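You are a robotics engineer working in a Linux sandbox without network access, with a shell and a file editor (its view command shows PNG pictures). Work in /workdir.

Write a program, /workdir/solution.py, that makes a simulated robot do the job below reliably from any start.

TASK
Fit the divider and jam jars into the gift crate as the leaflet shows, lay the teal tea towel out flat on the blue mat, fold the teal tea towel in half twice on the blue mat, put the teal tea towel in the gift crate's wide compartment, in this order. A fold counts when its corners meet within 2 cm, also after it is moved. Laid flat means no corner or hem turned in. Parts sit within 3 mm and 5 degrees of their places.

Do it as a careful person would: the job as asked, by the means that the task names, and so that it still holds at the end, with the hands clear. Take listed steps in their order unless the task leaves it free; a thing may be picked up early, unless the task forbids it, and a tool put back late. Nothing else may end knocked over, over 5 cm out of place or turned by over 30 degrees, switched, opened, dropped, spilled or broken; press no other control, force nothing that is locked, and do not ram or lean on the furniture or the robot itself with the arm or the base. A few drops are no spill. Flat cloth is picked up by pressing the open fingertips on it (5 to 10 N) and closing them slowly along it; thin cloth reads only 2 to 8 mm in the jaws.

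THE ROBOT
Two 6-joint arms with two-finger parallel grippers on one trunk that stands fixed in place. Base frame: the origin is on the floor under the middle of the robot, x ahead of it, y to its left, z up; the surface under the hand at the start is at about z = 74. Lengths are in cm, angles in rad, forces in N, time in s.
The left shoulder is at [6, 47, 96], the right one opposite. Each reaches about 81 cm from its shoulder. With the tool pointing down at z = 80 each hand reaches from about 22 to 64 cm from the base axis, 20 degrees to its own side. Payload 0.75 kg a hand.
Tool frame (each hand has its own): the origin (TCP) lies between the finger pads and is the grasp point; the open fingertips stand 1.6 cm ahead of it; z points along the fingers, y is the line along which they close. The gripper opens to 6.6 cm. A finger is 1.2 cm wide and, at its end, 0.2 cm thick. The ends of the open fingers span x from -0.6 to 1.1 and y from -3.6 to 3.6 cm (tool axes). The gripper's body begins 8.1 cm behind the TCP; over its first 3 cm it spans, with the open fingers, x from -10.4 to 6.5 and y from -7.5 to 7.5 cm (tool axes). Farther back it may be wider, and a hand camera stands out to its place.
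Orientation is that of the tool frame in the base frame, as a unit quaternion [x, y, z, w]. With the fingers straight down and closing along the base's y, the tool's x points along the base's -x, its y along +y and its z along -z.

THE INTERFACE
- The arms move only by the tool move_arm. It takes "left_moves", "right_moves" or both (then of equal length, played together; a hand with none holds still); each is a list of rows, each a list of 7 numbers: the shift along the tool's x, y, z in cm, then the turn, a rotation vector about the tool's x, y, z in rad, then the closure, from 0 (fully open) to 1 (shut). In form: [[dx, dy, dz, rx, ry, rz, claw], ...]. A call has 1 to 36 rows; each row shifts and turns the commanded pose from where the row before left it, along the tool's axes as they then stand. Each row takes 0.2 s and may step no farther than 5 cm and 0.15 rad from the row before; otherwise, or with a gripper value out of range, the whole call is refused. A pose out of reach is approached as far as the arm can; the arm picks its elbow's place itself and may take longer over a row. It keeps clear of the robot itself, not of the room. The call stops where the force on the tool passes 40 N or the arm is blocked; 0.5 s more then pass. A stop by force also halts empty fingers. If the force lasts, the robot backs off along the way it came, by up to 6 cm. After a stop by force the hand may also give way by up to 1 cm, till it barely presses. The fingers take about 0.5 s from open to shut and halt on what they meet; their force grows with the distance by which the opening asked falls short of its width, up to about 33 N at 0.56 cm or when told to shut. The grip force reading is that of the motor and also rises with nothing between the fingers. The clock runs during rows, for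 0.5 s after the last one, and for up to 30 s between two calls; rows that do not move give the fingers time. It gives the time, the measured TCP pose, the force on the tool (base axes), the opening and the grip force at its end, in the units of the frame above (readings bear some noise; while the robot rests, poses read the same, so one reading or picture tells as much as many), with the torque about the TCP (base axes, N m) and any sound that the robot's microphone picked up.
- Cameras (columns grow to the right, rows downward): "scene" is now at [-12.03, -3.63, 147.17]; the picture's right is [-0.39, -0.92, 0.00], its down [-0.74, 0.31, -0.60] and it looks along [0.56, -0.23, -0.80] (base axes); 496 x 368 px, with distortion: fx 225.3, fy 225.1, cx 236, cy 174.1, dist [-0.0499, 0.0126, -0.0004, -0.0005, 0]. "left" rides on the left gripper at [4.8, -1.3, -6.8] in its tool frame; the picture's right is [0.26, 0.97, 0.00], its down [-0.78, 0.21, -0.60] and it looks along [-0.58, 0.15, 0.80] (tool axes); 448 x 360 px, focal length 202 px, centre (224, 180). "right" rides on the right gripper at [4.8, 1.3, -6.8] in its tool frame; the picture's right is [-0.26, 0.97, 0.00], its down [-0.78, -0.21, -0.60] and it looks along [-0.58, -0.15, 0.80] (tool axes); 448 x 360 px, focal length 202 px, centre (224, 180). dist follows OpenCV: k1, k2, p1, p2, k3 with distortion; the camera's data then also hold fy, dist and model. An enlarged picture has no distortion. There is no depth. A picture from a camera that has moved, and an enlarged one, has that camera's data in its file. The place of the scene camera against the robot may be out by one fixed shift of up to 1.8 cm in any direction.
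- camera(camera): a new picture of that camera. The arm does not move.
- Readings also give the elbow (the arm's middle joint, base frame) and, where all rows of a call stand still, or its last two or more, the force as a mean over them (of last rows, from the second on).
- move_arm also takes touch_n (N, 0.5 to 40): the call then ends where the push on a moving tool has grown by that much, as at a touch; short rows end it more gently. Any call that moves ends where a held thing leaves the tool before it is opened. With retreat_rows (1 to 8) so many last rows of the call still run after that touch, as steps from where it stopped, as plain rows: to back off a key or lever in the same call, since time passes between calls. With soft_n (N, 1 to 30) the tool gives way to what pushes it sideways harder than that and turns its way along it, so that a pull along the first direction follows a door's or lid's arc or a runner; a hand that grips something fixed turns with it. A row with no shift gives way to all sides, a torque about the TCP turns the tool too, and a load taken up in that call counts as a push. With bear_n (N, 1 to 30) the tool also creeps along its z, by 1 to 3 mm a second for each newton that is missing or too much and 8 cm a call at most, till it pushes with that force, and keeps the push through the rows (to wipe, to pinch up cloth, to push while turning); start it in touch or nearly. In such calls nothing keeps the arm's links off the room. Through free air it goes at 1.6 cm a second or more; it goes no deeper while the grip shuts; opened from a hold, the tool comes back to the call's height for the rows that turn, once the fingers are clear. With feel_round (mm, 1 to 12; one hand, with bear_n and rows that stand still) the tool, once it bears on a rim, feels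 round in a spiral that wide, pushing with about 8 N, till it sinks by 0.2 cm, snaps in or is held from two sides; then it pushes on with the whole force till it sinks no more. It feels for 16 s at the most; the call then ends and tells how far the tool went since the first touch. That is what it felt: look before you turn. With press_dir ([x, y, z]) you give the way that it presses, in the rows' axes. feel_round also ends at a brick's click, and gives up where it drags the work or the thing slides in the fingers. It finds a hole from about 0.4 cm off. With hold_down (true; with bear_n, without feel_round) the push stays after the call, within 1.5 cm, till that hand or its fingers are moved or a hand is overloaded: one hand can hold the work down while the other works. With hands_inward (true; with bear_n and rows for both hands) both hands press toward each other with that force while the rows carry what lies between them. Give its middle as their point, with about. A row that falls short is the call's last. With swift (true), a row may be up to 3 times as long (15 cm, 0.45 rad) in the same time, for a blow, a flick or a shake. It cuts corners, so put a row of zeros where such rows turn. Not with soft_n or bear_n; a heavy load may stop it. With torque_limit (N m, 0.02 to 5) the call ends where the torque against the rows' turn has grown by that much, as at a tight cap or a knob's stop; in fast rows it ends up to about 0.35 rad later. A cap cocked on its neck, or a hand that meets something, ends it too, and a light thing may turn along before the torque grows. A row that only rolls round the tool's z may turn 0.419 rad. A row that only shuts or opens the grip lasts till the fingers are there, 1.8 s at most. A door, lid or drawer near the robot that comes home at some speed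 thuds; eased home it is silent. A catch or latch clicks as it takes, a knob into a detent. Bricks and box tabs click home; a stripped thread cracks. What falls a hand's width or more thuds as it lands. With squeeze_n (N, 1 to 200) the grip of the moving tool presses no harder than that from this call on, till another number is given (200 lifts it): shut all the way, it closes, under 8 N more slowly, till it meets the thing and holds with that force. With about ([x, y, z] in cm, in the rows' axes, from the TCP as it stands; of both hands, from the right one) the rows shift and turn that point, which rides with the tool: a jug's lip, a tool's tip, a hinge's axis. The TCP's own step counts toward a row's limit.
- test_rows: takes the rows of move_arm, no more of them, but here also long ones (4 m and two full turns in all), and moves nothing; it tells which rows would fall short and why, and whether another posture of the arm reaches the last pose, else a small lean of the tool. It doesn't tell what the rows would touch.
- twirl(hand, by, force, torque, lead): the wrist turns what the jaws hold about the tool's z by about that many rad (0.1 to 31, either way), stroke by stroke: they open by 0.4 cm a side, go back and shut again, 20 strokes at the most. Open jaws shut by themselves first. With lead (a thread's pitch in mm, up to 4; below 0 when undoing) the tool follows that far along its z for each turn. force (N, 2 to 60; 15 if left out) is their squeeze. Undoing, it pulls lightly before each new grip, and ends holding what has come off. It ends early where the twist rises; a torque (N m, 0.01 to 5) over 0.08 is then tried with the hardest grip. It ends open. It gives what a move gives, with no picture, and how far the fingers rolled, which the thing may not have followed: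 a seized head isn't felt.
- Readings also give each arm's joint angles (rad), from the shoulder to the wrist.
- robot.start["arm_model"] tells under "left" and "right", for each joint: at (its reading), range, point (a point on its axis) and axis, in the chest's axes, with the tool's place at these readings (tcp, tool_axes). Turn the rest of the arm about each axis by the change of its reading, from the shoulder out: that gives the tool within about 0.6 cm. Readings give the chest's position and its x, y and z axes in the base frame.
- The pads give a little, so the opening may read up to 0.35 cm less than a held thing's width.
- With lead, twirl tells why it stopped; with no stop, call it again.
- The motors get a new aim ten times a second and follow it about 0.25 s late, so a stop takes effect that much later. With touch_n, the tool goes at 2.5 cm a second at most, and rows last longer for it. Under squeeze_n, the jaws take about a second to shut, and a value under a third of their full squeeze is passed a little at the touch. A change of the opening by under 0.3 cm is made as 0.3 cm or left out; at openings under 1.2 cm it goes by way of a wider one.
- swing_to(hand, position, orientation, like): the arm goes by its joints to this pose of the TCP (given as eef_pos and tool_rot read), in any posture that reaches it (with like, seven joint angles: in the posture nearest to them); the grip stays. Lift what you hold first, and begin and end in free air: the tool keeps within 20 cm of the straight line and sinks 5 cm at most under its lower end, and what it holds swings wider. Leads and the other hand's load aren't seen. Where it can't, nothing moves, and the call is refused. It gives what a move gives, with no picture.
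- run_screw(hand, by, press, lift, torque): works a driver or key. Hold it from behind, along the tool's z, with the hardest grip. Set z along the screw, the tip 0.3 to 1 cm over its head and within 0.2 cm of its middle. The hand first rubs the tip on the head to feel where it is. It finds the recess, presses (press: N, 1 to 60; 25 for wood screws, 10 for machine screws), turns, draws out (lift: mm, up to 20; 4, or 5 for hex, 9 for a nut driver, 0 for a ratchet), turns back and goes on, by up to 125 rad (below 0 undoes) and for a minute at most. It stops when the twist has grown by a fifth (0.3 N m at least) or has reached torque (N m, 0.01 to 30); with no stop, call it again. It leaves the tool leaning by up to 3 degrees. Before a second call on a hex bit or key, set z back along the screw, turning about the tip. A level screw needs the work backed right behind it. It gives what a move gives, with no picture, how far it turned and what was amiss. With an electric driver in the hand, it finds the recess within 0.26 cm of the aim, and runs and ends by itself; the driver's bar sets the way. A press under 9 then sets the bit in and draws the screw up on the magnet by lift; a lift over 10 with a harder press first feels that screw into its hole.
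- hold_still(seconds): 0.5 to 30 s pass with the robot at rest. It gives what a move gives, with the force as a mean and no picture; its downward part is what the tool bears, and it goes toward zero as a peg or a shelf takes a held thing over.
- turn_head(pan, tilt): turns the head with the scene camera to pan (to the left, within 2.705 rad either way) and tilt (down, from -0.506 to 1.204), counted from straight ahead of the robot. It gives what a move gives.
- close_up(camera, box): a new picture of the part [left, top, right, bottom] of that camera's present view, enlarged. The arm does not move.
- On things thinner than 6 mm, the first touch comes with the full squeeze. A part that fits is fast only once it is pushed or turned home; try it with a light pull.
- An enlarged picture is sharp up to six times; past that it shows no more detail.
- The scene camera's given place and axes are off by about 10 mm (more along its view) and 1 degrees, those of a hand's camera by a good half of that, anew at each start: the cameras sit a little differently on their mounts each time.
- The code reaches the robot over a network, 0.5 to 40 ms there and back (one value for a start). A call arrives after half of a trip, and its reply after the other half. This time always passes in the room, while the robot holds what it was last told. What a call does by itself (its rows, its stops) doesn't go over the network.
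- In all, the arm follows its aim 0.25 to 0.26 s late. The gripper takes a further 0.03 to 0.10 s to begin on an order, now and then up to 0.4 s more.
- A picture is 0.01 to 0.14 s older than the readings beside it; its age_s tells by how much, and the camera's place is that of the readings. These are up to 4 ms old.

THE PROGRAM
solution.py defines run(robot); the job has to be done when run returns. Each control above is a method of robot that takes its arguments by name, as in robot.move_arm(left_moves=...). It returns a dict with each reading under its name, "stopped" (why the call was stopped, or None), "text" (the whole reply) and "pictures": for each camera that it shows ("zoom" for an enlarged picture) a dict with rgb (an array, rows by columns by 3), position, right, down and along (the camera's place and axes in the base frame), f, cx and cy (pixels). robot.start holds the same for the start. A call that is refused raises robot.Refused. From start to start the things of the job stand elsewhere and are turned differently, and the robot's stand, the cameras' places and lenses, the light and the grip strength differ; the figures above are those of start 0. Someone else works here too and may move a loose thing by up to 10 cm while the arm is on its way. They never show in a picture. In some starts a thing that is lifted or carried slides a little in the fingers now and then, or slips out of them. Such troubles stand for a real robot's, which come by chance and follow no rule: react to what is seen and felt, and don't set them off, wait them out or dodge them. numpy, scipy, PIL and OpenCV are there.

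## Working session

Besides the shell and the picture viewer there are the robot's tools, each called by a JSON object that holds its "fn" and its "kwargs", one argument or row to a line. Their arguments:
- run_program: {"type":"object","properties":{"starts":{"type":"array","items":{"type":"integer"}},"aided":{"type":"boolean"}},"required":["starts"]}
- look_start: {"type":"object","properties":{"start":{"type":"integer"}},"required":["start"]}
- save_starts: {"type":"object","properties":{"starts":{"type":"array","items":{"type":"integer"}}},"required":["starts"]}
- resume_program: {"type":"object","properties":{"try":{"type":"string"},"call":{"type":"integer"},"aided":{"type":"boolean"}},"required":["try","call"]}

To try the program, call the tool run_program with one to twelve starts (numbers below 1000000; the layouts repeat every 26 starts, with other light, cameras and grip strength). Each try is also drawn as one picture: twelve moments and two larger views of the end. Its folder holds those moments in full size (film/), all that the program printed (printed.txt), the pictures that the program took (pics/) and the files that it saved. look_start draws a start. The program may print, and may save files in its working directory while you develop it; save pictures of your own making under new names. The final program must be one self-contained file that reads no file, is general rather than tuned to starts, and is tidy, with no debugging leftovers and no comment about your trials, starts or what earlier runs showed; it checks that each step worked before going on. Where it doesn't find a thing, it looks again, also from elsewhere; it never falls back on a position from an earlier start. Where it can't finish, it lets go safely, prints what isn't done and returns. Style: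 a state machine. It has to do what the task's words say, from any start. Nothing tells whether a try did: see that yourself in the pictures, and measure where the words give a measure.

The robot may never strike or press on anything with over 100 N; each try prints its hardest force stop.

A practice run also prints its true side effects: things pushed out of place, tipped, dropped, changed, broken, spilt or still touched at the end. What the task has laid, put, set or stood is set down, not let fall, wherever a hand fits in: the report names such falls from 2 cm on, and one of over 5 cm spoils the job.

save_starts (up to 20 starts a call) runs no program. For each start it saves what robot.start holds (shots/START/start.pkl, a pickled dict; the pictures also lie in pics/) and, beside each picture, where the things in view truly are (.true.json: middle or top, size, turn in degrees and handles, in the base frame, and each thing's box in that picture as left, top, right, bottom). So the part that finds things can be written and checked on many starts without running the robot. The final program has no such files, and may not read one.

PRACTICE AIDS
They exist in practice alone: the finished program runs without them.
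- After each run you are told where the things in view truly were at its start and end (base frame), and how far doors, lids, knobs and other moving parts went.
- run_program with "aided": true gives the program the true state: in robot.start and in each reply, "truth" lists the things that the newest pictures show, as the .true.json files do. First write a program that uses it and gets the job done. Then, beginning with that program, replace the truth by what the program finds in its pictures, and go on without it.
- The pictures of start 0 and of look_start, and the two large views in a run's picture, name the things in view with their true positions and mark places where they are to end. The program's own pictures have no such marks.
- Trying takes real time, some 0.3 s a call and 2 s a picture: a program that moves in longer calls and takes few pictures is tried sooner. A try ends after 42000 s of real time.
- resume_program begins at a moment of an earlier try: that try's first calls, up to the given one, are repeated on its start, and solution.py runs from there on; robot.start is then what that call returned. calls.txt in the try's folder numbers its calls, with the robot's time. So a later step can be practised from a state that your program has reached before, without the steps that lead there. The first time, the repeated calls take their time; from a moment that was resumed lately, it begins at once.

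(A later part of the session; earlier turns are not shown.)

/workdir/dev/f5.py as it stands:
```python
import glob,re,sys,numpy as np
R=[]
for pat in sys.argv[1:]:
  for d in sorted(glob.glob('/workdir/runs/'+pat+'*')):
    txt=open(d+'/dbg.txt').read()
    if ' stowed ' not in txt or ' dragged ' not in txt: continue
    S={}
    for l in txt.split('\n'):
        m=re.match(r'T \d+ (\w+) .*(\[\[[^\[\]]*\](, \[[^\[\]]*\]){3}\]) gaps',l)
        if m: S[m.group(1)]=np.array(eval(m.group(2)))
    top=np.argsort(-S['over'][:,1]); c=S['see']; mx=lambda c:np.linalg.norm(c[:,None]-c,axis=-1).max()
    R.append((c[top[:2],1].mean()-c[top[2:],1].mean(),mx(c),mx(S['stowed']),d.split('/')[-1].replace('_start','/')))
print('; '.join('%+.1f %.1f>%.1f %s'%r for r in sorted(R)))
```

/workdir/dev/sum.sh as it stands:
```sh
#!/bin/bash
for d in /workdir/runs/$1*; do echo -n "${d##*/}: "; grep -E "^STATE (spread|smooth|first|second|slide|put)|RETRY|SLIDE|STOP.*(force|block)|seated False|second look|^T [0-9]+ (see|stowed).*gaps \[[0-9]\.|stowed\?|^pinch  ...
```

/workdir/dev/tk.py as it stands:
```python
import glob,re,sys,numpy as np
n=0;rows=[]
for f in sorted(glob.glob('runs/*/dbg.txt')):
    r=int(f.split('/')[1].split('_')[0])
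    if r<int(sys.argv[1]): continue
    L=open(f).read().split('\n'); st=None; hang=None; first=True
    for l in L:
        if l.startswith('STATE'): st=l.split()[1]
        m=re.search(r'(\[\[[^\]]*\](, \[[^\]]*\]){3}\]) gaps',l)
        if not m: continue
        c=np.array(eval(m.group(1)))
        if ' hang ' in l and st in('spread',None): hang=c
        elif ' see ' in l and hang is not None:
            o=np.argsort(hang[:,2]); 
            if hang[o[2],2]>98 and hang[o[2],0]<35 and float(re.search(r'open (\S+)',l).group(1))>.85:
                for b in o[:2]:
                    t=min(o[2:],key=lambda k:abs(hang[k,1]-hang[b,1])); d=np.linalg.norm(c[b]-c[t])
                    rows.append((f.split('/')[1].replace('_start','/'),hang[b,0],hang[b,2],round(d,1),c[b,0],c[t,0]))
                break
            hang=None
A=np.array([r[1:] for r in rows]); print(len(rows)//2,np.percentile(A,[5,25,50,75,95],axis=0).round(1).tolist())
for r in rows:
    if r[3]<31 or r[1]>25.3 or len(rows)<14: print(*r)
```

{"fn": "run_program", "kwargs": {
  "starts": [88,89,90,91,92,93,94,95,96,209,524,4003],
  "aided": true
}}

```text
start 88: the program ran to its end; ended at 925 s after 587 calls; force stops 0; side effects: none; picture: runs/269_start88/film.png
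truly, at the start (base frame, cm): crate divider middle [47.2, -48.4, 77.0], turned 140.0 degrees; strawberry jam jar middle [35.3, -44.3, 78.0], turned 140.0 degrees; quince jam jar middle [37.5, -51.7, 78.0], turned 140.0 degrees; gooseberry jam jar middle [41.1, -37.4, 78.0], turned 140.0 degrees; rhubarb jam jar middle [48.8, -38.3, 78.0], turned 140.0 degrees; blackberry jam jar middle [43.2, -45.0, 78.0], turned 140.0 degrees; teal tea towel middle [44.0, 22.9, 75.5], its own corners [[47.5, 5.0, 74.1], [62.6, 13.2, 74.1], [25.8, 29.9, 74.1], [29.7, 17.5, 74.1]], 37% lying open; blue mat top [45.0, -7.0, 74.0], turned -90.0 degrees; gift crate's wide compartment top [42.6, -44.5, 74.6], turned 140.0 degrees; gift crate middle [45.3, -46.8, 76.1], turned 140.0 degrees
truly, at the end (base frame, cm): crate divider middle [52.7, -52.5, 77.0], turned 140.0 degrees; strawberry jam jar middle [62.2, -46.7, 78.0], turned 140.0 degrees; quince jam jar middle [58.8, -50.8, 78.0], turned 140.0 degrees; gooseberry jam jar middle [55.3, -54.8, 78.0], turned 148.0 degrees; rhubarb jam jar middle [52.0, -58.8, 78.0], turned 144.0 degrees; blackberry jam jar middle [48.4, -63.0, 78.0], turned 140.0 degrees; teal tea towel middle [42.0, -46.2, 75.4], its own corners [[29.8, -50.6, 75.2], [29.8, -50.6, 75.0], [29.4, -50.2, 74.9], [29.8, -49.9, 74.7]], 25% lying open; blue mat top [45.0, -7.0, 74.0], turned -90.0 degrees; gift crate's wide compartment top [44.0, -45.3, 74.6], turned 140.0 degrees; gift crate middle [46.8, -47.6, 76.1], turned 140.0 degrees
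place_divider: the divider does not go into its slots
put_away: the towel is not in the fingers
put_away: the towel is not in the fingers
put_away: the towel is not in the fingers
Done.

start 89: the program ran to its end; ended at 529 s after 345 calls; force stops 0; side effects: none; picture: runs/269_start89/film.png
truly, at the start (base frame, cm): crate divider middle [51.4, -51.7, 77.0], turned 135.0 degrees; strawberry jam jar middle [39.8, -46.5, 78.0], turned 135.0 degrees; quince jam jar middle [41.4, -54.1, 78.0], turned 135.0 degrees; gooseberry jam jar middle [46.2, -40.1, 78.0], turned 135.0 degrees; rhubarb jam jar middle [53.8, -41.7, 78.0], turned 135.0 degrees; blackberry jam jar middle [47.6, -47.9, 78.0], turned 135.0 degrees; teal tea towel middle [46.0, 20.6, 75.5], its own corners [[58.5, 7.4, 74.1], [66.9, 22.3, 74.1], [26.9, 16.9, 74.1], [36.7, 8.5, 74.1]], 37% lying open; blue mat top [45.0, -7.0, 74.0], turned -90.0 degrees; gift crate's wide compartment top [47.1, -47.4, 74.6], turned 135.0 degrees; gift crate middle [49.6, -49.9, 76.1], turned 135.0 degrees
truly, at the end (base frame, cm): crate divider middle [55.2, -55.6, 77.0], turned 135.0 degrees; strawberry jam jar middle [65.2, -50.8, 78.0], turned 135.0 degrees; quince jam jar middle [61.6, -54.4, 78.0], turned 135.0 degrees; gooseberry jam jar middle [57.7, -58.1, 78.0], turned 135.0 degrees; rhubarb jam jar middle [53.9, -62.0, 78.0], turned 135.0 degrees; blackberry jam jar middle [50.0, -65.6, 78.0], turned 135.0 degrees; teal tea towel middle [47.3, -47.6, 74.9], its own corners [[34.7, -50.5, 75.2], [34.2, -50.9, 75.0], [34.4, -50.5, 74.8], [34.4, -50.3, 74.7]], 26% lying open; blue mat top [45.0, -7.0, 74.0], turned -90.0 degrees; gift crate's wide compartment top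 [47.3, -47.7, 74.6], turned 135.0 degrees; gift crate middle [49.8, -50.3, 76.1], turned 135.0 degrees
Done.

start 90: the program ran to its end; ended at 515 s after 350 calls; force stops 0; side effects: none; picture: runs/269_start90/film.png
truly, at the start (base frame, cm): crate divider middle [45.8, -45.3, 77.0], turned -103.0 degrees; strawberry jam jar middle [47.7, -57.8, 78.0], turned -103.0 degrees; quince jam jar middle [53.3, -52.4, 78.0], turned -103.0 degrees; gooseberry jam jar middle [38.9, -55.8, 78.0], turned -103.0 degrees; rhubarb jam jar middle [36.1, -48.5, 78.0], turned -103.0 degrees; blackberry jam jar middle [44.7, -50.4, 78.0], turned -103.0 degrees; teal tea towel middle [48.3, 22.9, 75.5], its own corners [[52.8, 5.2, 74.1], [67.4, 14.2, 74.1], [29.7, 28.8, 74.1], [34.4, 16.7, 74.1]], 37% lying open; blue mat top [45.0, -7.0, 74.0], turned -90.0 degrees; gift crate's wide compartment top [44.5, -51.2, 74.6], turned -103.0 degrees; gift crate middle [45.3, -47.7, 76.1], turned -103.0 degrees
truly, at the end (base frame, cm): crate divider middle [46.9, -40.1, 77.0], turned -103.0 degrees; strawberry jam jar middle [37.5, -34.4, 78.0], turned -103.0 degrees; quince jam jar middle [42.6, -35.4, 78.0], turned -103.0 degrees; gooseberry jam jar middle [47.8, -36.7, 78.0], turned -102.0 degrees; rhubarb jam jar middle [53.1, -37.6, 78.0], turned -102.0 degrees; blackberry jam jar middle [58.2, -38.9, 78.0], turned -103.0 degrees; teal tea towel middle [44.6, -51.8, 75.1], its own corners [[53.6, -60.7, 75.2], [54.1, -60.9, 74.9], [54.4, -60.7, 74.9], [54.3, -60.6, 74.7]], 25% lying open; blue mat top [45.0, -7.0, 74.0], turned -90.0 degrees; gift crate's wide compartment top [44.6, -50.9, 74.6], turned -103.0 degrees; gift crate middle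 [45.4, -47.5, 76.1], turned -103.0 degrees
Done.

start 91: the program ran to its end; ended at 606 s after 406 calls; force stops 0; side effects: none; picture: runs/269_start91/film.png
truly, at the start (base frame, cm): crate divider middle [54.7, -46.2, 77.0], turned -107.0 degrees; strawberry jam jar middle [55.6, -58.8, 78.0], turned -107.0 degrees; quince jam jar middle [61.6, -53.9, 78.0], turned -107.0 degrees; gooseberry jam jar middle [47.0, -56.2, 78.0], turned -107.0 degrees; rhubarb jam jar middle [44.8, -48.7, 78.0], turned -107.0 degrees; blackberry jam jar middle [53.2, -51.3, 78.0], turned -107.0 degrees; teal tea towel middle [46.6, 18.7, 75.5], its own corners [[54.0, 2.1, 74.1], [66.9, 13.4, 74.1], [27.3, 21.6, 74.1], [33.4, 10.0, 74.1]], 37% lying open; blue mat top [45.0, -7.0, 74.0], turned -90.0 degrees; gift crate's wide compartment top [53.0, -52.0, 74.6], turned -107.0 degrees; gift crate middle [54.0, -48.6, 76.1], turned -107.0 degrees
truly, at the end (base frame, cm): crate divider middle [56.5, -41.1, 77.0], turned -107.0 degrees; strawberry jam jar middle [47.4, -34.7, 78.0], turned -107.0 degrees; quince jam jar middle [52.4, -36.2, 78.0], turned -107.0 degrees; gooseberry jam jar middle [57.5, -37.6, 78.0], turned -108.0 degrees; rhubarb jam jar middle [62.5, -39.1, 78.0], turned -108.0 degrees; blackberry jam jar middle [67.7, -40.8, 78.0], turned -106.0 degrees; teal tea towel middle [53.1, -52.0, 74.9], its own corners [[61.6, -62.0, 75.1], [61.6, -62.1, 74.9], [62.0, -61.9, 74.9], [62.1, -62.2, 74.7]], 26% lying open; blue mat top [45.0, -7.0, 74.0], turned -90.0 degrees; gift crate's wide compartment top [53.2, -51.8, 74.6], turned -107.0 degrees; gift crate middle [54.2, -48.4, 76.1], turned -107.0 degrees
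place_jars: a part slipped out of the fingers
Done.

start 92: the program ran to its end; ended at 592 s after 394 calls; force stops 0; side effects: none; picture: runs/269_start92/film.png
truly, at the start (base frame, cm): crate divider middle [44.6, -43.8, 77.0], turned -80.0 degrees; strawberry jam jar middle [51.0, -54.7, 78.0], turned -80.0 degrees; quince jam jar middle [54.1, -47.6, 78.0], turned -80.0 degrees; gooseberry jam jar middle [42.1, -56.2, 78.0], turned -80.0 degrees; rhubarb jam jar middle [36.8, -50.5, 78.0], turned -80.0 degrees; blackberry jam jar middle [45.5, -49.1, 78.0], turned -80.0 degrees; teal tea towel middle [41.7, 20.7, 75.5], its own corners [[52.9, 6.2, 74.1], [62.7, 20.2, 74.1], [22.3, 18.9, 74.1], [30.9, 9.3, 74.1]], 37% lying open; blue mat top [45.0, -7.0, 74.0], turned -90.0 degrees; gift crate's wide compartment top [45.6, -49.8, 74.6], turned -80.0 degrees; gift crate middle [45.0, -46.3, 76.1], turned -80.0 degrees
truly, at the end (base frame, cm): crate divider middle [43.7, -38.6, 77.0], turned -80.0 degrees; strawberry jam jar middle [32.8, -36.8, 78.0], turned -81.0 degrees; quince jam jar middle [37.9, -35.8, 78.0], turned -80.0 degrees; gooseberry jam jar middle [43.1, -35.1, 78.0], turned -81.0 degrees; rhubarb jam jar middle [48.4, -34.1, 78.0], turned -80.0 degrees; blackberry jam jar middle [53.6, -33.1, 78.0], turned -81.0 degrees; teal tea towel middle [44.9, -50.0, 75.1], its own corners [[32.8, -44.7, 75.2], [32.8, -44.5, 75.0], [32.9, -44.5, 74.8], [33.2, -43.9, 74.7]], 26% lying open; blue mat top [45.0, -7.0, 74.0], turned -90.0 degrees; gift crate's wide compartment top [45.6, -49.5, 74.6], turned -80.0 degrees; gift crate middle [45.0, -46.0, 76.1], turned -80.0 degrees
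put_away: the towel is not in the fingers
Done.

start 93: the program ran to its end; ended at 565 s after 367 calls; force stops 0; side effects: none; picture: runs/269_start93/film.png
truly, at the start (base frame, cm): crate divider middle [51.0, -53.6, 77.0], turned 111.0 degrees; strawberry jam jar middle [42.5, -44.3, 78.0], turned 111.0 degrees; quince jam jar middle [40.9, -51.9, 78.0], turned 111.0 degrees; gooseberry jam jar middle [50.9, -41.0, 78.0], turned 111.0 degrees; rhubarb jam jar middle [57.3, -45.5, 78.0], turned 111.0 degrees; blackberry jam jar middle [49.1, -48.7, 78.0], turned 111.0 degrees; teal tea towel middle [47.2, 18.5, 75.5], its own corners [[54.6, 1.9, 74.1], [67.5, 13.2, 74.1], [27.9, 21.2, 74.1], [34.3, 10.1, 74.1]], 37% lying open; blue mat top [45.0, -7.0, 74.0], turned -90.0 degrees; gift crate's wide compartment top [48.8, -48.0, 74.6], turned 111.0 degrees; gift crate middle [50.1, -51.3, 76.1], turned 111.0 degrees
truly, at the end (base frame, cm): crate divider middle [53.4, -58.7, 77.0], turned 112.0 degrees; strawberry jam jar middle [64.7, -58.1, 78.0], turned 111.0 degrees; quince jam jar middle [59.7, -60.1, 78.0], turned 112.0 degrees; gooseberry jam jar middle [54.7, -62.0, 78.0], turned 112.0 degrees; rhubarb jam jar middle [49.9, -64.0, 78.0], turned 112.0 degrees; blackberry jam jar middle [44.8, -65.9, 78.0], turned 111.0 degrees; teal tea towel middle [48.0, -48.7, 75.0], its own corners [[35.2, -46.6, 75.3], [35.1, -46.3, 75.1], [34.9, -45.9, 74.9], [34.9, -45.0, 74.7]], 27% lying open; blue mat top [45.0, -7.0, 74.0], turned -90.0 degrees; gift crate's wide compartment top [49.2, -48.3, 74.6], turned 112.0 degrees; gift crate middle [50.5, -51.6, 76.1], turned 112.0 degrees
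put_away: the towel is not in the fingers
Done.

start 94: the program ran to its end; ended at 507 s after 337 calls; force stops 0; side effects: none; picture: runs/269_start94/film.png
truly, at the start (base frame, cm): crate divider middle [47.0, -41.7, 77.0], turned -99.0 degrees; strawberry jam jar middle [49.7, -54.1, 78.0], turned -99.0 degrees; quince jam jar middle [54.9, -48.3, 78.0], turned -99.0 degrees; gooseberry jam jar middle [40.8, -52.7, 78.0], turned -99.0 degrees; rhubarb jam jar middle [37.5, -45.7, 78.0], turned -99.0 degrees; blackberry jam jar middle [46.2, -47.0, 78.0], turned -99.0 degrees; teal tea towel middle [42.2, 23.7, 75.5], its own corners [[54.1, 9.9, 74.1], [63.2, 24.4, 74.1], [23.0, 20.7, 74.1], [32.5, 12.0, 74.1]], 37% lying open; blue mat top [40.0, -2.0, 74.0], turned -90.0 degrees; gift crate's wide compartment top [46.1, -47.7, 74.6], turned -99.0 degrees; gift crate middle [46.6, -44.2, 76.1], turned -99.0 degrees
truly, at the end (base frame, cm): crate divider middle [47.6, -36.6, 77.0], turned -98.0 degrees; strawberry jam jar middle [37.6, -31.5, 78.0], turned -99.0 degrees; quince jam jar middle [43.1, -32.4, 78.0], turned -98.0 degrees; gooseberry jam jar middle [48.4, -33.1, 78.0], turned -98.0 degrees; rhubarb jam jar middle [53.6, -33.8, 78.0], turned -98.0 degrees; blackberry jam jar middle [58.9, -34.5, 78.0], turned -95.0 degrees; teal tea towel middle [45.8, -48.0, 75.0], its own corners [[55.7, -56.4, 75.2], [55.9, -56.4, 75.0], [55.8, -56.7, 74.9], [55.8, -57.0, 74.7]], 26% lying open; blue mat top [40.0, -2.0, 74.0], turned -90.0 degrees; gift crate's wide compartment top [46.1, -47.6, 74.6], turned -98.0 degrees; gift crate middle [46.6, -44.1, 76.1], turned -98.0 degrees
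Done.

start 95: the program ran to its end; ended at 546 s after 373 calls; force stops 0; side effects: none; picture: runs/269_start95/film.png
truly, at the start (base frame, cm): crate divider middle [43.0, -48.0, 77.0], turned -90.0 degrees; strawberry jam jar middle [47.5, -59.8, 78.0], turned -90.0 degrees; quince jam jar middle [51.8, -53.3, 78.0], turned -90.0 degrees; gooseberry jam jar middle [38.5, -59.8, 78.0], turned -90.0 degrees; rhubarb jam jar middle [34.2, -53.3, 78.0], turned -90.0 degrees; blackberry jam jar middle [43.0, -53.3, 78.0], turned -90.0 degrees; teal tea towel middle [42.7, 16.1, 75.4], its own corners [[50.3, -0.6, 74.1], [63.0, 10.9, 74.1], [23.4, 18.5, 74.1], [29.5, 7.2, 74.1]], 37% lying open; blue mat top [45.0, -7.0, 74.0], turned -90.0 degrees; gift crate's wide compartment top [43.0, -54.1, 74.6], turned -90.0 degrees; gift crate middle [43.0, -50.5, 76.1], turned -90.0 degrees
truly, at the end (base frame, cm): crate divider middle [42.9, -42.8, 77.0], turned -90.0 degrees; strawberry jam jar middle [32.3, -39.1, 78.0], turned -89.0 degrees; quince jam jar middle [37.8, -39.2, 78.0], turned -90.0 degrees; gooseberry jam jar middle [43.1, -39.2, 78.0], turned -90.0 degrees; rhubarb jam jar middle [48.3, -39.2, 78.0], turned -90.0 degrees; blackberry jam jar middle [53.6, -39.2, 78.0], turned -90.0 degrees; teal tea towel middle [42.3, -53.6, 75.0], its own corners [[31.9, -46.0, 75.2], [31.6, -45.7, 75.0], [30.6, -46.7, 74.8], [31.2, -46.5, 74.7]], 26% lying open; blue mat top [45.0, -7.0, 74.0], turned -90.0 degrees; gift crate's wide compartment top [43.0, -53.9, 74.6], turned -90.0 degrees; gift crate middle [43.0, -50.3, 76.1], turned -90.0 degrees
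place_jars: a part slipped out of the fingers
Done.

start 96: the program ran to its end; ended at 643 s after 425 calls; force stops 0; side effects: none; picture: runs/269_start96/film.png
truly, at the start (base frame, cm): crate divider middle [49.2, -42.7, 77.0], turned -95.0 degrees; strawberry jam jar middle [52.7, -54.8, 78.0], turned -95.0 degrees; quince jam jar middle [57.5, -48.7, 78.0], turned -95.0 degrees; gooseberry jam jar middle [43.7, -54.1, 78.0], turned -95.0 degrees; rhubarb jam jar middle [40.0, -47.3, 78.0], turned -95.0 degrees; blackberry jam jar middle [48.8, -48.0, 78.0], turned -95.0 degrees; teal tea towel middle [46.9, 21.2, 75.5], its own corners [[58.9, 7.4, 74.1], [67.8, 22.0, 74.1], [27.6, 18.2, 74.1], [37.3, 9.4, 74.1]], 37% lying open; blue mat top [45.0, -7.0, 74.0], turned -90.0 degrees; gift crate's wide compartment top [48.7, -48.8, 74.6], turned -95.0 degrees
truly, at the end (base frame, cm): crate divider middle [50.3, -37.5, 77.0], turned -96.0 degrees; strawberry jam jar middle [40.3, -32.8, 78.0], turned -97.0 degrees; quince jam jar middle [45.6, -33.4, 78.0], turned -96.0 degrees; gooseberry jam jar middle [50.8, -34.0, 78.0], turned -96.0 degrees; rhubarb jam jar middle [56.1, -34.5, 78.0], turned -95.0 degrees; blackberry jam jar middle [61.2, -34.9, 78.0], turned -95.0 degrees; teal tea towel middle [49.6, -49.3, 75.0], its own corners [[59.5, -57.8, 75.1], [59.6, -57.9, 74.9], [60.1, -57.5, 74.8], [60.0, -57.1, 74.7]], 26% lying open; blue mat top [45.0, -7.0, 74.0], turned -90.0 degrees; gift crate's wide compartment top [49.3, -48.6, 74.6], turned -96.0 degrees; gift crate middle [49.6, -45.0, 76.1], turned -96.0 degrees
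place_jars: a part slipped out of the fingers
Done.

start 209: the program ran to its end; ended at 522 s after 338 calls; force stops 0; side effects: none; picture: runs/269_start209/film.png
truly, at the start (base frame, cm): crate divider middle [37.8, -46.5, 77.0], turned -14.0 degrees; strawberry jam jar middle [50.3, -44.9, 78.0], turned -14.0 degrees; quince jam jar middle [45.0, -39.2, 78.0], turned -14.0 degrees; gooseberry jam jar middle [48.2, -53.7, 78.0], turned -14.0 degrees; rhubarb jam jar middle [40.8, -56.3, 78.0], turned -14.0 degrees; blackberry jam jar middle [42.9, -47.8, 78.0], turned -14.0 degrees; teal tea towel middle [44.0, 20.8, 75.5], its own corners [[54.7, 6.0, 74.1], [65.0, 19.7, 74.1], [24.6, 19.6, 74.1], [32.3, 9.9, 74.1]], 37% lying open; blue mat top [45.0, -7.0, 74.0], turned -90.0 degrees; gift crate's wide compartment top [43.7, -47.9, 74.6], turned -14.0 degrees; gift crate middle [40.2, -47.1, 76.1], turned -14.0 degrees
truly, at the end (base frame, cm): crate divider middle [32.8, -45.2, 77.0], turned -14.0 degrees; strawberry jam jar middle [26.7, -54.8, 78.0], turned -14.0 degrees; quince jam jar middle [28.0, -49.6, 78.0], turned -14.0 degrees; gooseberry jam jar middle [29.3, -44.4, 78.0], turned -14.0 degrees; rhubarb jam jar middle [30.5, -39.2, 78.0], turned -14.0 degrees; blackberry jam jar middle [31.8, -34.2, 78.0], turned -13.0 degrees; teal tea towel middle [42.5, -48.0, 75.4], its own corners [[33.5, -56.7, 75.0], [33.7, -57.3, 74.8], [33.8, -57.5, 74.8], [33.6, -57.1, 74.7]], 24% lying open; blue mat top [45.0, -7.0, 74.0], turned -90.0 degrees; gift crate's wide compartment top [43.6, -47.9, 74.6], turned -14.0 degrees; gift crate middle [40.1, -47.0, 76.1], turned -14.0 degrees
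Done.

start 524: the program ran to its end; ended at 516 s after 352 calls; force stops 0; side effects: none; picture: runs/269_start524/film.png
truly, at the start (base frame, cm): crate divider middle [43.0, -48.0, 77.0], turned -90.0 degrees; strawberry jam jar middle [47.5, -59.8, 78.0], turned -90.0 degrees; quince jam jar middle [51.8, -53.3, 78.0], turned -90.0 degrees; gooseberry jam jar middle [38.5, -59.8, 78.0], turned -90.0 degrees; rhubarb jam jar middle [34.2, -53.3, 78.0], turned -90.0 degrees; blackberry jam jar middle [43.0, -53.3, 78.0], turned -90.0 degrees; teal tea towel middle [46.3, 22.7, 75.5], its own corners [[56.2, 7.4, 74.1], [67.2, 20.7, 74.1], [26.8, 22.4, 74.1], [35.0, 12.3, 74.1]], 37% lying open; blue mat top [45.0, -7.0, 74.0], turned -90.0 degrees; gift crate's wide compartment top [43.0, -54.1, 74.6], turned -90.0 degrees; gift crate middle [43.0, -50.5, 76.1], turned -90.0 degrees
truly, at the end (base frame, cm): crate divider middle [42.9, -42.7, 77.0], turned -90.0 degrees; strawberry jam jar middle [32.4, -39.2, 78.0], turned -89.0 degrees; quince jam jar middle [37.6, -39.2, 78.0], turned -90.0 degrees; gooseberry jam jar middle [42.9, -39.0, 78.0], turned -89.0 degrees; rhubarb jam jar middle [48.3, -39.1, 78.0], turned -90.0 degrees; blackberry jam jar middle [53.5, -38.9, 78.0], turned -90.0 degrees; teal tea towel middle [42.9, -53.4, 75.0], its own corners [[32.0, -46.5, 75.1], [31.7, -46.2, 74.9], [31.6, -46.3, 74.8], [31.8, -46.0, 74.7]], 25% lying open; blue mat top [45.0, -7.0, 74.0], turned -90.0 degrees; gift crate's wide compartment top [43.0, -53.8, 74.6], turned -90.0 degrees; gift crate middle [43.0, -50.2, 76.1], turned -90.0 degrees
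Done.

start 4003: the program ran to its end; ended at 913 s after 587 calls; force stops 0; side effects: none; picture: runs/269_start4003/film.png
truly, at the start (base frame, cm): crate divider middle [42.4, -44.3, 77.0], turned -66.0 degrees; strawberry jam jar middle [51.3, -53.2, 78.0], turned -66.0 degrees; quince jam jar middle [52.6, -45.5, 78.0], turned -66.0 degrees; gooseberry jam jar middle [43.1, -56.9, 78.0], turned -66.0 degrees; rhubarb jam jar middle [36.5, -52.8, 78.0], turned -66.0 degrees; blackberry jam jar middle [44.6, -49.2, 78.0], turned -66.0 degrees; teal tea towel middle [43.6, 19.4, 75.5], its own corners [[57.0, 7.0, 74.1], [64.3, 22.5, 74.1], [24.9, 14.0, 74.1], [35.2, 6.5, 74.1]], 37% lying open; blue mat top [45.0, -7.0, 74.0], turned -90.0 degrees; gift crate's wide compartment top [44.9, -49.8, 74.6], turned -66.0 degrees; gift crate middle [43.4, -46.6, 76.1], turned -66.0 degrees
truly, at the end (base frame, cm): crate divider middle [40.4, -39.3, 77.0], turned -66.0 degrees; strawberry jam jar middle [29.3, -40.2, 78.0], turned -66.0 degrees; quince jam jar middle [33.9, -38.2, 78.0], turned -67.0 degrees; gooseberry jam jar middle [39.0, -36.1, 78.0], turned -111.0 degrees; rhubarb jam jar middle [43.7, -33.7, 78.0], turned -64.0 degrees; blackberry jam jar middle [48.7, -31.6, 78.0], turned -66.0 degrees; teal tea towel middle [45.2, -49.7, 75.0], its own corners [[32.0, -47.8, 75.2], [31.7, -47.5, 75.0], [32.4, -47.9, 74.9], [32.5, -46.9, 74.7]], 26% lying open; blue mat top [45.0, -7.0, 74.0], turned -90.0 degrees; gift crate's wide compartment top [44.9, -49.4, 74.6], turned -66.0 degrees; gift crate middle [43.4, -46.2, 76.1], turned -66.0 degrees
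place_jars: a part slipped out of the fingers
smooth: the towel is out of reach
smooth: the towel is out of reach
smooth: the towel is out of reach
Done.
```

```bash
cd /workdir; bash dev/sum.sh 269 | cut -c1-500; python3 dev/f5.py 269; python3 dev/tk.py 269; cat runs/269_*/dbg.txt | grep -c "^jar False"
```

```text
269_start209: spread 190;spread 201;first_fold 234;[0.3,0.3];second_fold 254;w0.23;[1.4,0.3,1.2,0.5,1.0,0.4];slide_back 282;[1.1,0.3,1.0,0.5,0.8,0.4];put_away 292;w0.46;stowed? 148 0.0 0.049;END [0.7,0.5,0.5,0.2,0.9,0.2]; jarF=0
269_start4003: RETRY place_jars a part slipped out of the fingers;spread 250;spread 261;first_fold 293;[0.2,0.2];spread 313;first_fold 345;[0.8,0.7];spread 365;smooth 397;RETRY smooth the towel is out of reach;smooth 400;RETRY smooth the towel is out of reach;smooth 403;RETRY smooth the towel is out of reach;spread 406;spread 438;smooth 470;first_fold 483;[0.3,0.4];second_fold 503;w0.22;[0.4,0.2,0.5,0.8,0.5,0.7];slide_back 531;[0.5,0.2,0.5,0.9,0.5,0.7];put_away 541;w0.41;stowed? 163 0.0 0.035;EN
269_start524: spread 204;spread 215;first_fold 248;[0.2,0.4];second_fold 268;w0.26;[0.5,0.3,0.7,0.4,0.5,0.4];slide_back 296;[0.5,0.4,0.7,0.4,0.4,0.4];put_away 306;w0.4;stowed? 158 0.0 0.033;END [0.5,0.4,0.7,0.2,0.5,0.3]; jarF=2
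269_start88: seated False [-7.68 -0.21  6.8 ];seated False [-7.78 -0.53  6.63];seated False [-7.88 -0.24  6.59];seated False [-8.06 -0.45  6.55];RETRY place_divider the divider does not go into its slots;seated False [-7.7  -0.3   7.06];SLIDE -0.39;spread 358;spread 369;first_fold 402;[0.4,0.4];second_fold 422;w0.32;[0.3,0.3,0.5,0.2,0.5,0.3];put_away 450;w0.29;RETRY put_away the towel is not in the fingers;[0.2,0.3,0.6,0.3,0.5,0.4];slide_back 477;[0.2,0.4,0.7,0.4,0.5,0.5];put_away 487;w0.32;RETR
269_start89: spread 196;spread 207;first_fold 240;[0.2,0.4];second_fold 261;w0.27;[0.6,0.4,0.5,0.8,0.5,0.6];slide_back 289;[0.6,0.4,0.5,0.8,0.5,0.6];put_away 299;w0.42;stowed? 179 0.0 0.032;END [0.7,0.2,0.6,0.5,0.5,0.7]; jarF=1
269_start90: spread 202;spread 213;first_fold 246;[0.5,0.2];second_fold 266;w0.27;[0.5,0.2,1.0,0.5,0.9,0.6];slide_back 294;[0.5,0.2,1.0,0.5,0.9,0.6];put_away 304;w0.46;stowed? 177 0.0 0.035;END [0.6,0.2,0.9,0.4,0.9,0.4]; jarF=2
269_start91: RETRY place_jars a part slipped out of the fingers;spread 258;spread 269;first_fold 302;[0.3,0.3];second_fold 322;w0.24;[0.3,0.3,1.0,0.6,0.8,0.8];slide_back 350;[0.2,0.3,1.0,0.7,0.8,0.9];put_away 360;w0.44;stowed? 168 0.0 0.004;END [0.2,0.4,0.7,0.4,0.5,0.5]; jarF=5
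269_start92: spread 219;spread 230;first_fold 263;[0.2,0.5];second_fold 283;w0.25;[0.7,0.5,0.7,0.5,0.4,0.3];slide_back 311;[0.7,0.5,0.7,0.5,0.4,0.3];put_away 321;w0.35;RETRY put_away the towel is not in the fingers;[0.6,0.3,0.5,0.5,0.3,0.4];put_away 348;w0.38;stowed? 169 0.0 0.037;END [0.3,0.7,1.0,0.2,0.5,0.8]; jarF=4
269_start93: spread 201;spread 212;first_fold 245;[0.4,0.3];second_fold 266;w0.29;[0.5,0.2,1.0,0.4,0.8,0.6];put_away 294;w0.34;RETRY put_away the towel is not in the fingers;[0.3,0.3,0.9,0.4,0.7,0.7];put_away 321;w0.42;stowed? 164 0.0 0.037;END [0.4,0.9,1.7,0.5,0.9,1.4]; jarF=2
269_start94: spread 190;spread 201;first_fold 233;[0.2,0.4];second_fold 253;w0.27;[0.4,0.4,0.8,0.4,0.5,0.6];slide_back 281;[0.4,0.4,0.9,0.4,0.5,0.6];put_away 291;w0.42;stowed? 180 0.0 0.011;END [0.3,0.4,0.8,0.3,0.4,0.7]; jarF=0
269_start95: RETRY place_jars a part slipped out of the fingers;spread 235;spread 246;first_fold 279;[0.3,0.2];second_fold 299;w0.23;[0.4,0.2,1.4,1.2,1.4,1.2];put_away 327;w0.4;stowed? 142 0.0 0.021;END [0.5,0.6,1.0,1.4,1.5,0.9]; jarF=2
269_start96: seated False [-7.79 -0.05  7.86];seated False [-7.71  0.14  7.72];RETRY place_jars a part slipped out of the fingers;spread 277;spread 288;first_fold 321;[0.4,0.2];second_fold 341;w0.21;[0.2,0.2,0.8,0.6,0.7,0.7];slide_back 369;[0.2,0.2,0.8,0.6,0.7,0.6];put_away 379;w0.39;stowed? 182 0.0 0.008;END [0.2,0.4,0.9,0.6,0.7,0.9]; jarF=3
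-0.4 0.8>0.7 269/89; -0.2 0.7>0.9 269/88; -0.2 0.9>1.1 269/4003; -0.2 0.6>1.0 269/92; +0.0 0.9>1.7 269/93; +0.1 0.7>0.7 269/524; +0.2 0.9>0.8 269/94; +0.3 1.1>0.9 269/209; +0.4 0.8>0.9 269/96; +0.7 1.0>0.9 269/90; +0.8 1.0>0.7 269/91; +1.0 1.4>1.5 269/95
12 [[18.6, 76.3, 33.1, 27.0, 60.2], [20.4, 76.7, 33.2, 28.4, 61.8], [21.0, 76.8, 33.3, 28.8, 62.2], [21.8, 77.0, 33.5, 29.1, 62.4], [24.0, 77.6, 33.6, 29.3, 62.7]]
26
```

```bash
cd /workdir && ls && wc -l src/*.py && cat dev/final.sh && ls runs | tail -14
```

```text
__pycache__
dev
pics
runs
shots
solution.py
src
start0
tmp
   352 src/10_core.py
   160 src/20_vision.py
   112 src/30_rig.py
   393 src/40_crate_vision.py
   496 src/50_packer.py
   184 src/60_towel_vision.py
   553 src/70_folder.py
   197 src/90_main.py
  2447 total
#!/bin/bash
cd /workdir; cat src/[0-9]*.py | grep -v '# DBG' > solution.py; python3 -m py_compile solution.py; grep -n 'dbg\|\.share' solution.py; wc -l solution.py
267_start83
268_start84
269_start209
269_start4003
269_start524
269_start88
269_start89
269_start90
269_start91
269_start92
269_start93
269_start94
269_start95
269_start96
```

```bash
cd /workdir && cat src/60_towel_vision.py
```

```text
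# ---------------------------------------------------------------- the towel as seen from above

TOWEL = np.array([45.0, 33.0])
CLOTH_Z = TABLE_Z + 0.1
CHECK, STRIPE = 5.85, 2.0
FIRST_STRIPE = {True: 5.6, False: 4.05}
QUADRANTS = np.array([[1, 1], [-1, 1], [-1, -1], [1, -1]])


def is_teal(rgb):
    r, g, b = np.moveaxis(rgb, -1, 0)
    return (g - r > 0.3 * g) & (np.abs(g - b) < 0.45 * (g - r)) & (g > 40)


def teal_at(view, points):
    pixels = view.project(points)
    return is_teal(view.sample(cv2.GaussianBlur(view.rgb, (0, 0), 0.7), pixels)) & view.sees(pixels)


def rumpled_share(teal, pitch):
    """The share of the cloth on this raster in which the checks do not keep to straight rows and columns."""
    shares = []
    for angle in range(-12, 13):
        checks = ndimage.rotate(opened(teal, 1), angle, order=0)
        cloth = closed(checks, 1.6 / pitch)
        regular = np.outer(*(checks.sum(axis=k) > 0.4 * cloth.sum(axis=k) for k in (1, 0)))
        shares.append(opened((regular != checks) & cloth, 1).sum() / max(cloth.sum(), 1))
    return min(shares)


class Corner:
    """A point of the outline that looks like a corner of the towel. `sides` lead away from it, backward and forward
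    along the outline; `hems` tells for each whether it is white, as two of the towel's four edges are."""

    def __init__(self, index, p, sides, score, hems):
        self.index, self.p, self.sides, self.score, self.hems = index, p, sides, score, hems
        self.inward = unit(sides.sum(axis=0))


class Cloth:
    """The towel's mask and outline (anticlockwise, a point every STEP cm) on a raster of the table top."""
    PITCH, STEP = 0.15, 0.25

    def __init__(self, points, top, mask):
        self.points, self.mask, self.teal = points, mask, is_teal(top)
        self.top = top  # DBG
        self.tealness = (top[..., 1] - top[..., 0]) / (top[..., 1] + 1)
        self.outline = self.trace()

    def trace(self):
        contour = max(cv2.findContours(self.mask.astype(np.uint8), cv2.RETR_EXTERNAL, cv2.CHAIN_APPROX_NONE)[0], key=len)
        line = ndimage.gaussian_filter1d(self.points[contour[:, 0, 1], contour[:, 0, 0]], 1.0, axis=0, mode="wrap")
        if cv2.contourArea(line.astype(np.float32), oriented=True) < 0:
            line = line[::-1]
        run = np.cumsum(np.linalg.norm(line - np.roll(line, 1, axis=0), axis=1))
        return np.array([np.interp(np.arange(0, run[-1], self.STEP), run, v, period=run[-1]) for v in line.T]).T

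    def sample(self, image, xy):
        cells = np.moveaxis((np.asarray(xy) - self.points[0, 0]) / self.PITCH, -1, 0)
        return ndimage.map_coordinates(image.astype(np.float32), cells, order=1)

    def surroundings(self):
        """The middle and half size of a box around the cloth."""
        low, high = self.outline.min(axis=0), self.outline.max(axis=0)
        return (low + high) / 2, (high - low) / 2 + 6

    def reach_along(self, starts, way):
        """How far the cloth's edge lies beyond these points."""
        steps = np.arange(-6, 10, 0.1)
        inside = self.sample(self.mask, starts[:, None] + steps[:, None] * way) > 0.5
        return float(np.median(np.where(inside, steps, steps[0]).max(axis=1)))

    def near_side(self, y):
        """The x at which the checks end toward the robot, within half a check of this y."""
        checks = self.points[self.teal & self.mask]
        return np.percentile(checks[np.abs(checks[:, 1] - y) < CHECK / 2, 0], 3) - 0.55

    def corners(self):
        """The outline's sharp points, those whose checks run as at a corner of the towel first."""
        back, ahead = (unit(np.roll(self.outline, k * int(2.5 / self.STEP), axis=0) - self.outline) for k in (1, -1))
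        bend = wrap(np.arctan2(*ahead.T[::-1]) - np.arctan2(*-back.T[::-1]))
        peaks = np.flatnonzero((bend > 0.7) & (bend == ndimage.maximum_filter1d(bend, int(4 / self.STEP), mode="wrap")))
        return sorted((self.corner_at(k) for k in peaks), key=lambda corner: -corner.score)

    def corner_near(self, xy):
        corner = min(self.corners(), key=lambda corner: dist(corner.p, xy), default=None)
        if corner is None or dist(corner.p, xy) > 5:
            raise Retry("a corner of the towel is not where it was")
        return corner

    def corner_at(self, index):
        p, n = self.outline[index], len(self.outline)
        sides = np.array([unit(self.outline[(index + k * int(3.5 / self.STEP)) % n]
                               - self.outline[(index + k * int(0.75 / self.STEP)) % n]) for k in (-1, 1)])
        grid = plan_points((3.4, 3.4), (3.2, 3.2), 0.2)
        best = (-1.0, None)
        for turns in itertools.product((-0.2, 0, 0.2), repeat=2):
            axes = np.array([along(heading(side) + a) for side, a in zip(sides, turns)])
            patch = self.sample(np.clip(self.tealness, 0.15, 0.5), p + grid @ axes).ravel()
            for hems, *scales in itertools.product(itertools.product((True, False), repeat=2), *[(0.85, 1.0)] * 2):
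                stripes = [np.abs(wrap((grid[..., k] / scales[k] - FIRST_STRIPE[hems[k]]) * 2 * np.pi / CHECK))
                           < np.pi * STRIPE / CHECK for k in (0, 1)]
                white = (stripes[0] | stripes[1]).ravel()
                score = -unit(patch - patch.mean()) @ unit(white - white.mean())
                best = max(best, (score - 0.15 * np.abs(turns).sum() - 0.3 * (2 - sum(scales)), hems))
        skew = np.clip(abs(np.arccos(sides[0] @ sides[1]) - 1.75) - 0.1, 0, 0.3)
        return Corner(index, p, sides, best[0] - 1.5 * skew, best[1])

    def rectangle(self, size=None):
        """The level pose (x along the longer side) and size of the rectangle that fits the outline best."""
        middle, sides, angle = cv2.minAreaRect(self.outline.astype(np.float32))
        yaw = np.radians(angle) + np.pi / 2 * (sides[1] > sides[0])

        def misfit(x):
            local = level_pose(x[:2], x[2]).inv()(at(self.outline, TABLE_Z))[:, :2]
            return np.max(np.abs(local) - (x[3:] if size is None else size) / 2, axis=1)

        x = least_squares(misfit, np.r_[middle, yaw, max(sides), min(sides)], loss="cauchy", f_scale=0.3).x
        return level_pose(x[:2], x[2]), x[3:]

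    def quad(self, way):
        """The outermost points [near, far] at the start and at the end of the cloth, which runs along `way`."""
        return np.array([[self.outline[np.argmax(self.outline @ (end * way + side * across(way)))]
                          for side in (-1, 1)] for end in (-1, 1)])

    def flaw(self, pose, size):
        """How far at the most the outline and this rectangle stray from each other."""
        local = pose.inv()(at(self.outline, TABLE_Z))[:, :2]
        corners = np.linalg.norm(local[:, None] - QUADRANTS * size / 2, axis=-1).min(axis=0)
        return max(np.abs(np.max(np.abs(local) - size / 2, axis=1)).max(), corners.max() - 0.3)

    def edges(self):
        """The lengths of its two ends and of its two sides, and how far it is from being a rectangle."""
        pose, size = self.rectangle()
        quad = self.quad(along(pose.yaw))
        return [dist(*end) for end in quad], [dist(*side) for side in quad.swapaxes(0, 1)], self.flaw(pose, size)

    def dog_ears(self):
        """The corners that are turned in, and so cut off: each crease's middle, the way inward from it and its length."""
        ears = []
        for inward in unit(QUADRANTS @ self.rectangle()[0].R[:2, :2].T):
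            depth = self.outline @ inward
            tip, crease = (self.outline[depth < depth.min() + d] for d in (0.6, 1.0))
            if np.ptp(tip @ across(inward)) > 3:
                ears.append((crease.mean(axis=0), inward, np.ptp(crease @ across(inward)) - 0.8))
        return ears

    def is_flat(self, short, uneven):
        """Whether it lies open with no edge much shorter than the towel's."""
        ends, sides, flaw = self.edges()
        return min(ends) > TOWEL[1] - short and min(sides) > TOWEL[0] - short - 1 and flaw < uneven

    def is_folded(self, times):
        """Corners that miss each other make the folded towel longer or wider by half of their gap."""
        ends, sides, flaw = self.edges()
        return abs(max(ends) - TOWEL[1] / 2) < 1.2 and abs(max(sides) - TOWEL[0] / times) < 1.4 and flaw < 1.6


def find_cloth(view, mat, centre, half):
    """The towel within centre ± half: its teal checks, with the white between and around them."""
    pitch = Cloth.PITCH
    points = plan_points(centre, half, pitch)
    pixels = view.project(at(points, CLOTH_Z))
    seen, top = view.sees(pixels), view.sample(cv2.GaussianBlur(view.rgb, (0, 0), 0.7), pixels)
    teal = opened(is_teal(top) & seen, 2)
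    if not teal.any():
        return None
    beyond = np.max(np.abs(view.onto(pixels) - mat) - MAT_HALF, axis=-1)
    on_mat, on_table = (beyond < -0.3) & seen, (beyond > 0.3) & seen
    near = ndimage.distance_transform_edt(~teal) * pitch < np.where(on_mat, 2.8, 1.7)
    near &= ~has_colour(top, *WOOD[:2], 0.35)
    bare = (on_table & ~near & is_pale(top)).astype(np.float32)
    table, weight = (cv2.blur(image, (80, 80)) for image in (top[..., 1] * bare, bare))
    mask = closed(teal | near & (top[..., 1] * weight > 1.14 * table), 1.5 / pitch)
    if np.any(on_mat & ~near):
        blueness = (top[..., 2] - top[..., 1]) / (top[..., 2] + top[..., 1] + 1)
        limit = (np.median(blueness[on_mat & ~near]) + np.median(blueness[mask])) / 2
        mask = np.where(on_mat, near & (blueness < limit), mask & (blueness < limit))
    mask = closed(mask, 2) | closed(mask, 2.5 / pitch) & on_table
    labels, count = ndimage.label(opened(ndimage.binary_fill_holes(mask), 2))
    mask = labels == np.argmax(np.bincount(labels[teal], minlength=count + 2)[1:]) + 1
    return Cloth(points, top, mask) if mask.sum() * pitch ** 2 > 10 else None
```

```bash
cd /workdir && cat src/90_main.py
```

```text
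# ---------------------------------------------------------------- the job

STEPS = ("fit the divider", "fit the jars", "lay the towel out flat", "fold the towel", "fold the towel again",
         "put the towel in the crate")

# state: (how often it may be entered, the state that follows when it runs into trouble)
STATES = {"set_up": (3, "set_up"),
          "leaflet": (3, "leaflet"),
          "check_crate": (36, "check_crate"),
          "place_divider": (8, "check_crate"),
          "check_divider": (16, "check_crate"),
          "stand_divider": (6, "check_crate"),
          "place_jars": (12, "check_crate"),
          "check_strays": (16, "check_crate"),
          "drag_jar": (6, "check_crate"),
          "stand_jar": (8, "check_crate"),
          "check_towel": (45, "check_towel"),
          "spread": (9, "check_towel"),
          "untuck": (18, "check_towel"),
          "smooth": (27, "check_towel"),
          "first_fold": (3, "check_towel"),
          "second_fold": (4, "check_towel"),
          "slide_back": (4, "check_towel"),
          "put_away": (5, "check_towel"),
          "check_packed": (3, "check_packed")}


class Job(Folder):
    """The state machine. The checking states look at what has been done so far and name the step that is due."""

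    def __init__(self, robot):
        super().__init__(robot)
        self.visits, self.done, self.smoothings, self.divider_seated = dict.fromkeys(STATES, 0), 0, 0, False

    def may_enter(self, state):
        return self.visits[state] < STATES[state][0]

    def due(self, done, state):
        self.done = done
        return state

    def set_up(self):
        self.park(opening=FULL_OPENING)
        self.aim_head((-0.05, -0.15, 0.05)[self.visits["set_up"] - 1])
        for arm in self.arms:
            self.calibrate(arm)
            self.park(arm)
        self.recentre()
        return "leaflet"

    def leaflet(self):
        self.read_plan()
        return "check_crate"

    def check_crate(self):
        self.survey_crate()
        self.divider_fitted = self.divider_seated and in_slots(self.divider)
        if not self.divider_fitted:
            return self.due(0, "place_divider" if self.divider and not self.visits["place_divider"] else "check_divider")
        self.strays = [colour for colour in self.plan if colour in self.strays or colour not in self.lids]
        if self.strays or self.loose_jars():
            return self.due(1, "check_strays" if self.strays else "place_jars")
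        return self.due(2, "check_towel")

    def place_divider(self):
        self.fit_divider()
        self.divider_seated = True
        return "check_crate"

    def check_divider(self):
        self.sight_divider()
        self.divider_seated = in_slots(self.divider)
        if self.divider_seated:
            return "check_crate"
        leans, crowded = self.divider.tilt > 0.25, self.room_beside_divider(0) < 4.6
        return "stand_divider" if self.divider.tilt < 1 and (leans or crowded) else "place_divider"

    def stand_divider(self):
        self.right_divider()
        return "check_crate"

    def place_jars(self):
        for colour in self.loose_jars():
            if colour not in self.strays:
                self.strays.append(colour)
                self.fit_jar(colour)
                self.strays.remove(colour)
        return "check_crate"

    def check_strays(self):
        """A stray is a jar that is missing or gave trouble. One that lies on the floor waits for the standing ones."""
        for colour in self.strays:
            self.sight_jar(colour)
        self.strays = sorted((c for c in self.strays if not stands(self.lids[c])), key=lambda c: -self.lids[c].p[2])
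        if not self.strays:
            return "place_jars"
        lid = self.lids[self.strays[0]]
        if lies_on_floor(lid) and len(self.loose_jars()) > len(self.strays):
            return "place_jars"
        return "drag_jar" if lies_on_floor(lid) and np.linalg.norm(way_off_walls(lid)) > 1.3 else "stand_jar"

    def drag_jar(self):
        self.drag_off_walls(self.strays[0])
        return "check_crate"

    def stand_jar(self):
        self.stand_up(self.strays[0])
        return "check_crate"

    def check_towel(self):
        cloth = self.survey_towel()
        if self.done >= 4 and cloth.is_folded(2):
            return self.due(5, "slide_back" if self.too_far_left() > 0 else "put_away")
        if self.done >= 3 and cloth.is_folded(1):
            return self.due(4, "second_fold")
        tucked = bool(cloth.dog_ears())
        if cloth.is_flat(short=0.8 + 0.25 * self.smoothings, uneven=1.2 + 0.15 * self.smoothings) and not tucked:
            return self.due(3, "first_fold")
        if cloth.is_flat(short=4.5, uneven=4.5) and self.smoothings < 3 - tucked:
            return self.due(2, "untuck" if tucked else "smooth")
        return self.due(2, "spread")

    def spread(self):
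        self.smoothings = 0
        self.spread_further()
        return "check_towel"

    def untuck(self):
        self.unroll_corner()
        self.survey_towel()
        return "smooth"

    def smooth(self):
        self.smoothings += 1
        self.pull_taut()
        return "check_towel"

    def first_fold(self):
        self.fold_lengthwise()
        return "check_towel"

    def second_fold(self):
        self.fold_crosswise()
        return "check_towel"

    def slide_back(self):
        self.slide_right()
        return "check_towel"

    def put_away(self):
        self.survey_crate()
        self.stow(thinnest=FOUR_LAYERS - 0.02 * self.visits["put_away"])
        return "check_packed"

    def check_packed(self):
        self.park()
        self.survey_crate()
        stowed = self.search(self.shows_stowed_towel, self.crate.p[:2], (20, 20), (TABLE_Z, TABLE_Z + LID_TOP))
        dbg_crate(self)  # DBG
        return self.due(1 if self.loose_jars() else 6 if stowed else 5, None)

    def let_go_safely(self):
        if self.held:
            self.put_back()
        elif self.done >= 2:
            self.put_cloth_down()

    def insist(self, action):
        for _ in range(3):
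            try:
                return action()
            except (Retry, self.robot.Refused) as trouble:
                print(trouble)

    def work(self):
        state, troubles = "set_up", 0
        state = getattr(self, 'first_state', state)  # DBG
        while state and self.may_enter(state) and troubles < 5:
            dbg_state(self, state)  # DBG
            if state == getattr(self, 'until', 0): return  # DBG
            self.visits[state] += 1
            try:
                state, troubles = getattr(self, state)(), 0
            except (Retry, self.robot.Refused) as trouble:
                print(f"{state}: {trouble}")
                dbg('RETRY', state, trouble)  # DBG
                if getattr(self, 'once', 0): return  # DBG
                self.insist(self.let_go_safely)
                state, troubles = STATES[state][1], troubles + 1
        self.insist(lambda: self.park(opening=FULL_OPENING))
        print("Not done: " + ", ".join(STEPS[self.done:]) if self.done < len(STEPS) else "Done.")


def run(robot):
    Job(robot).work()
```

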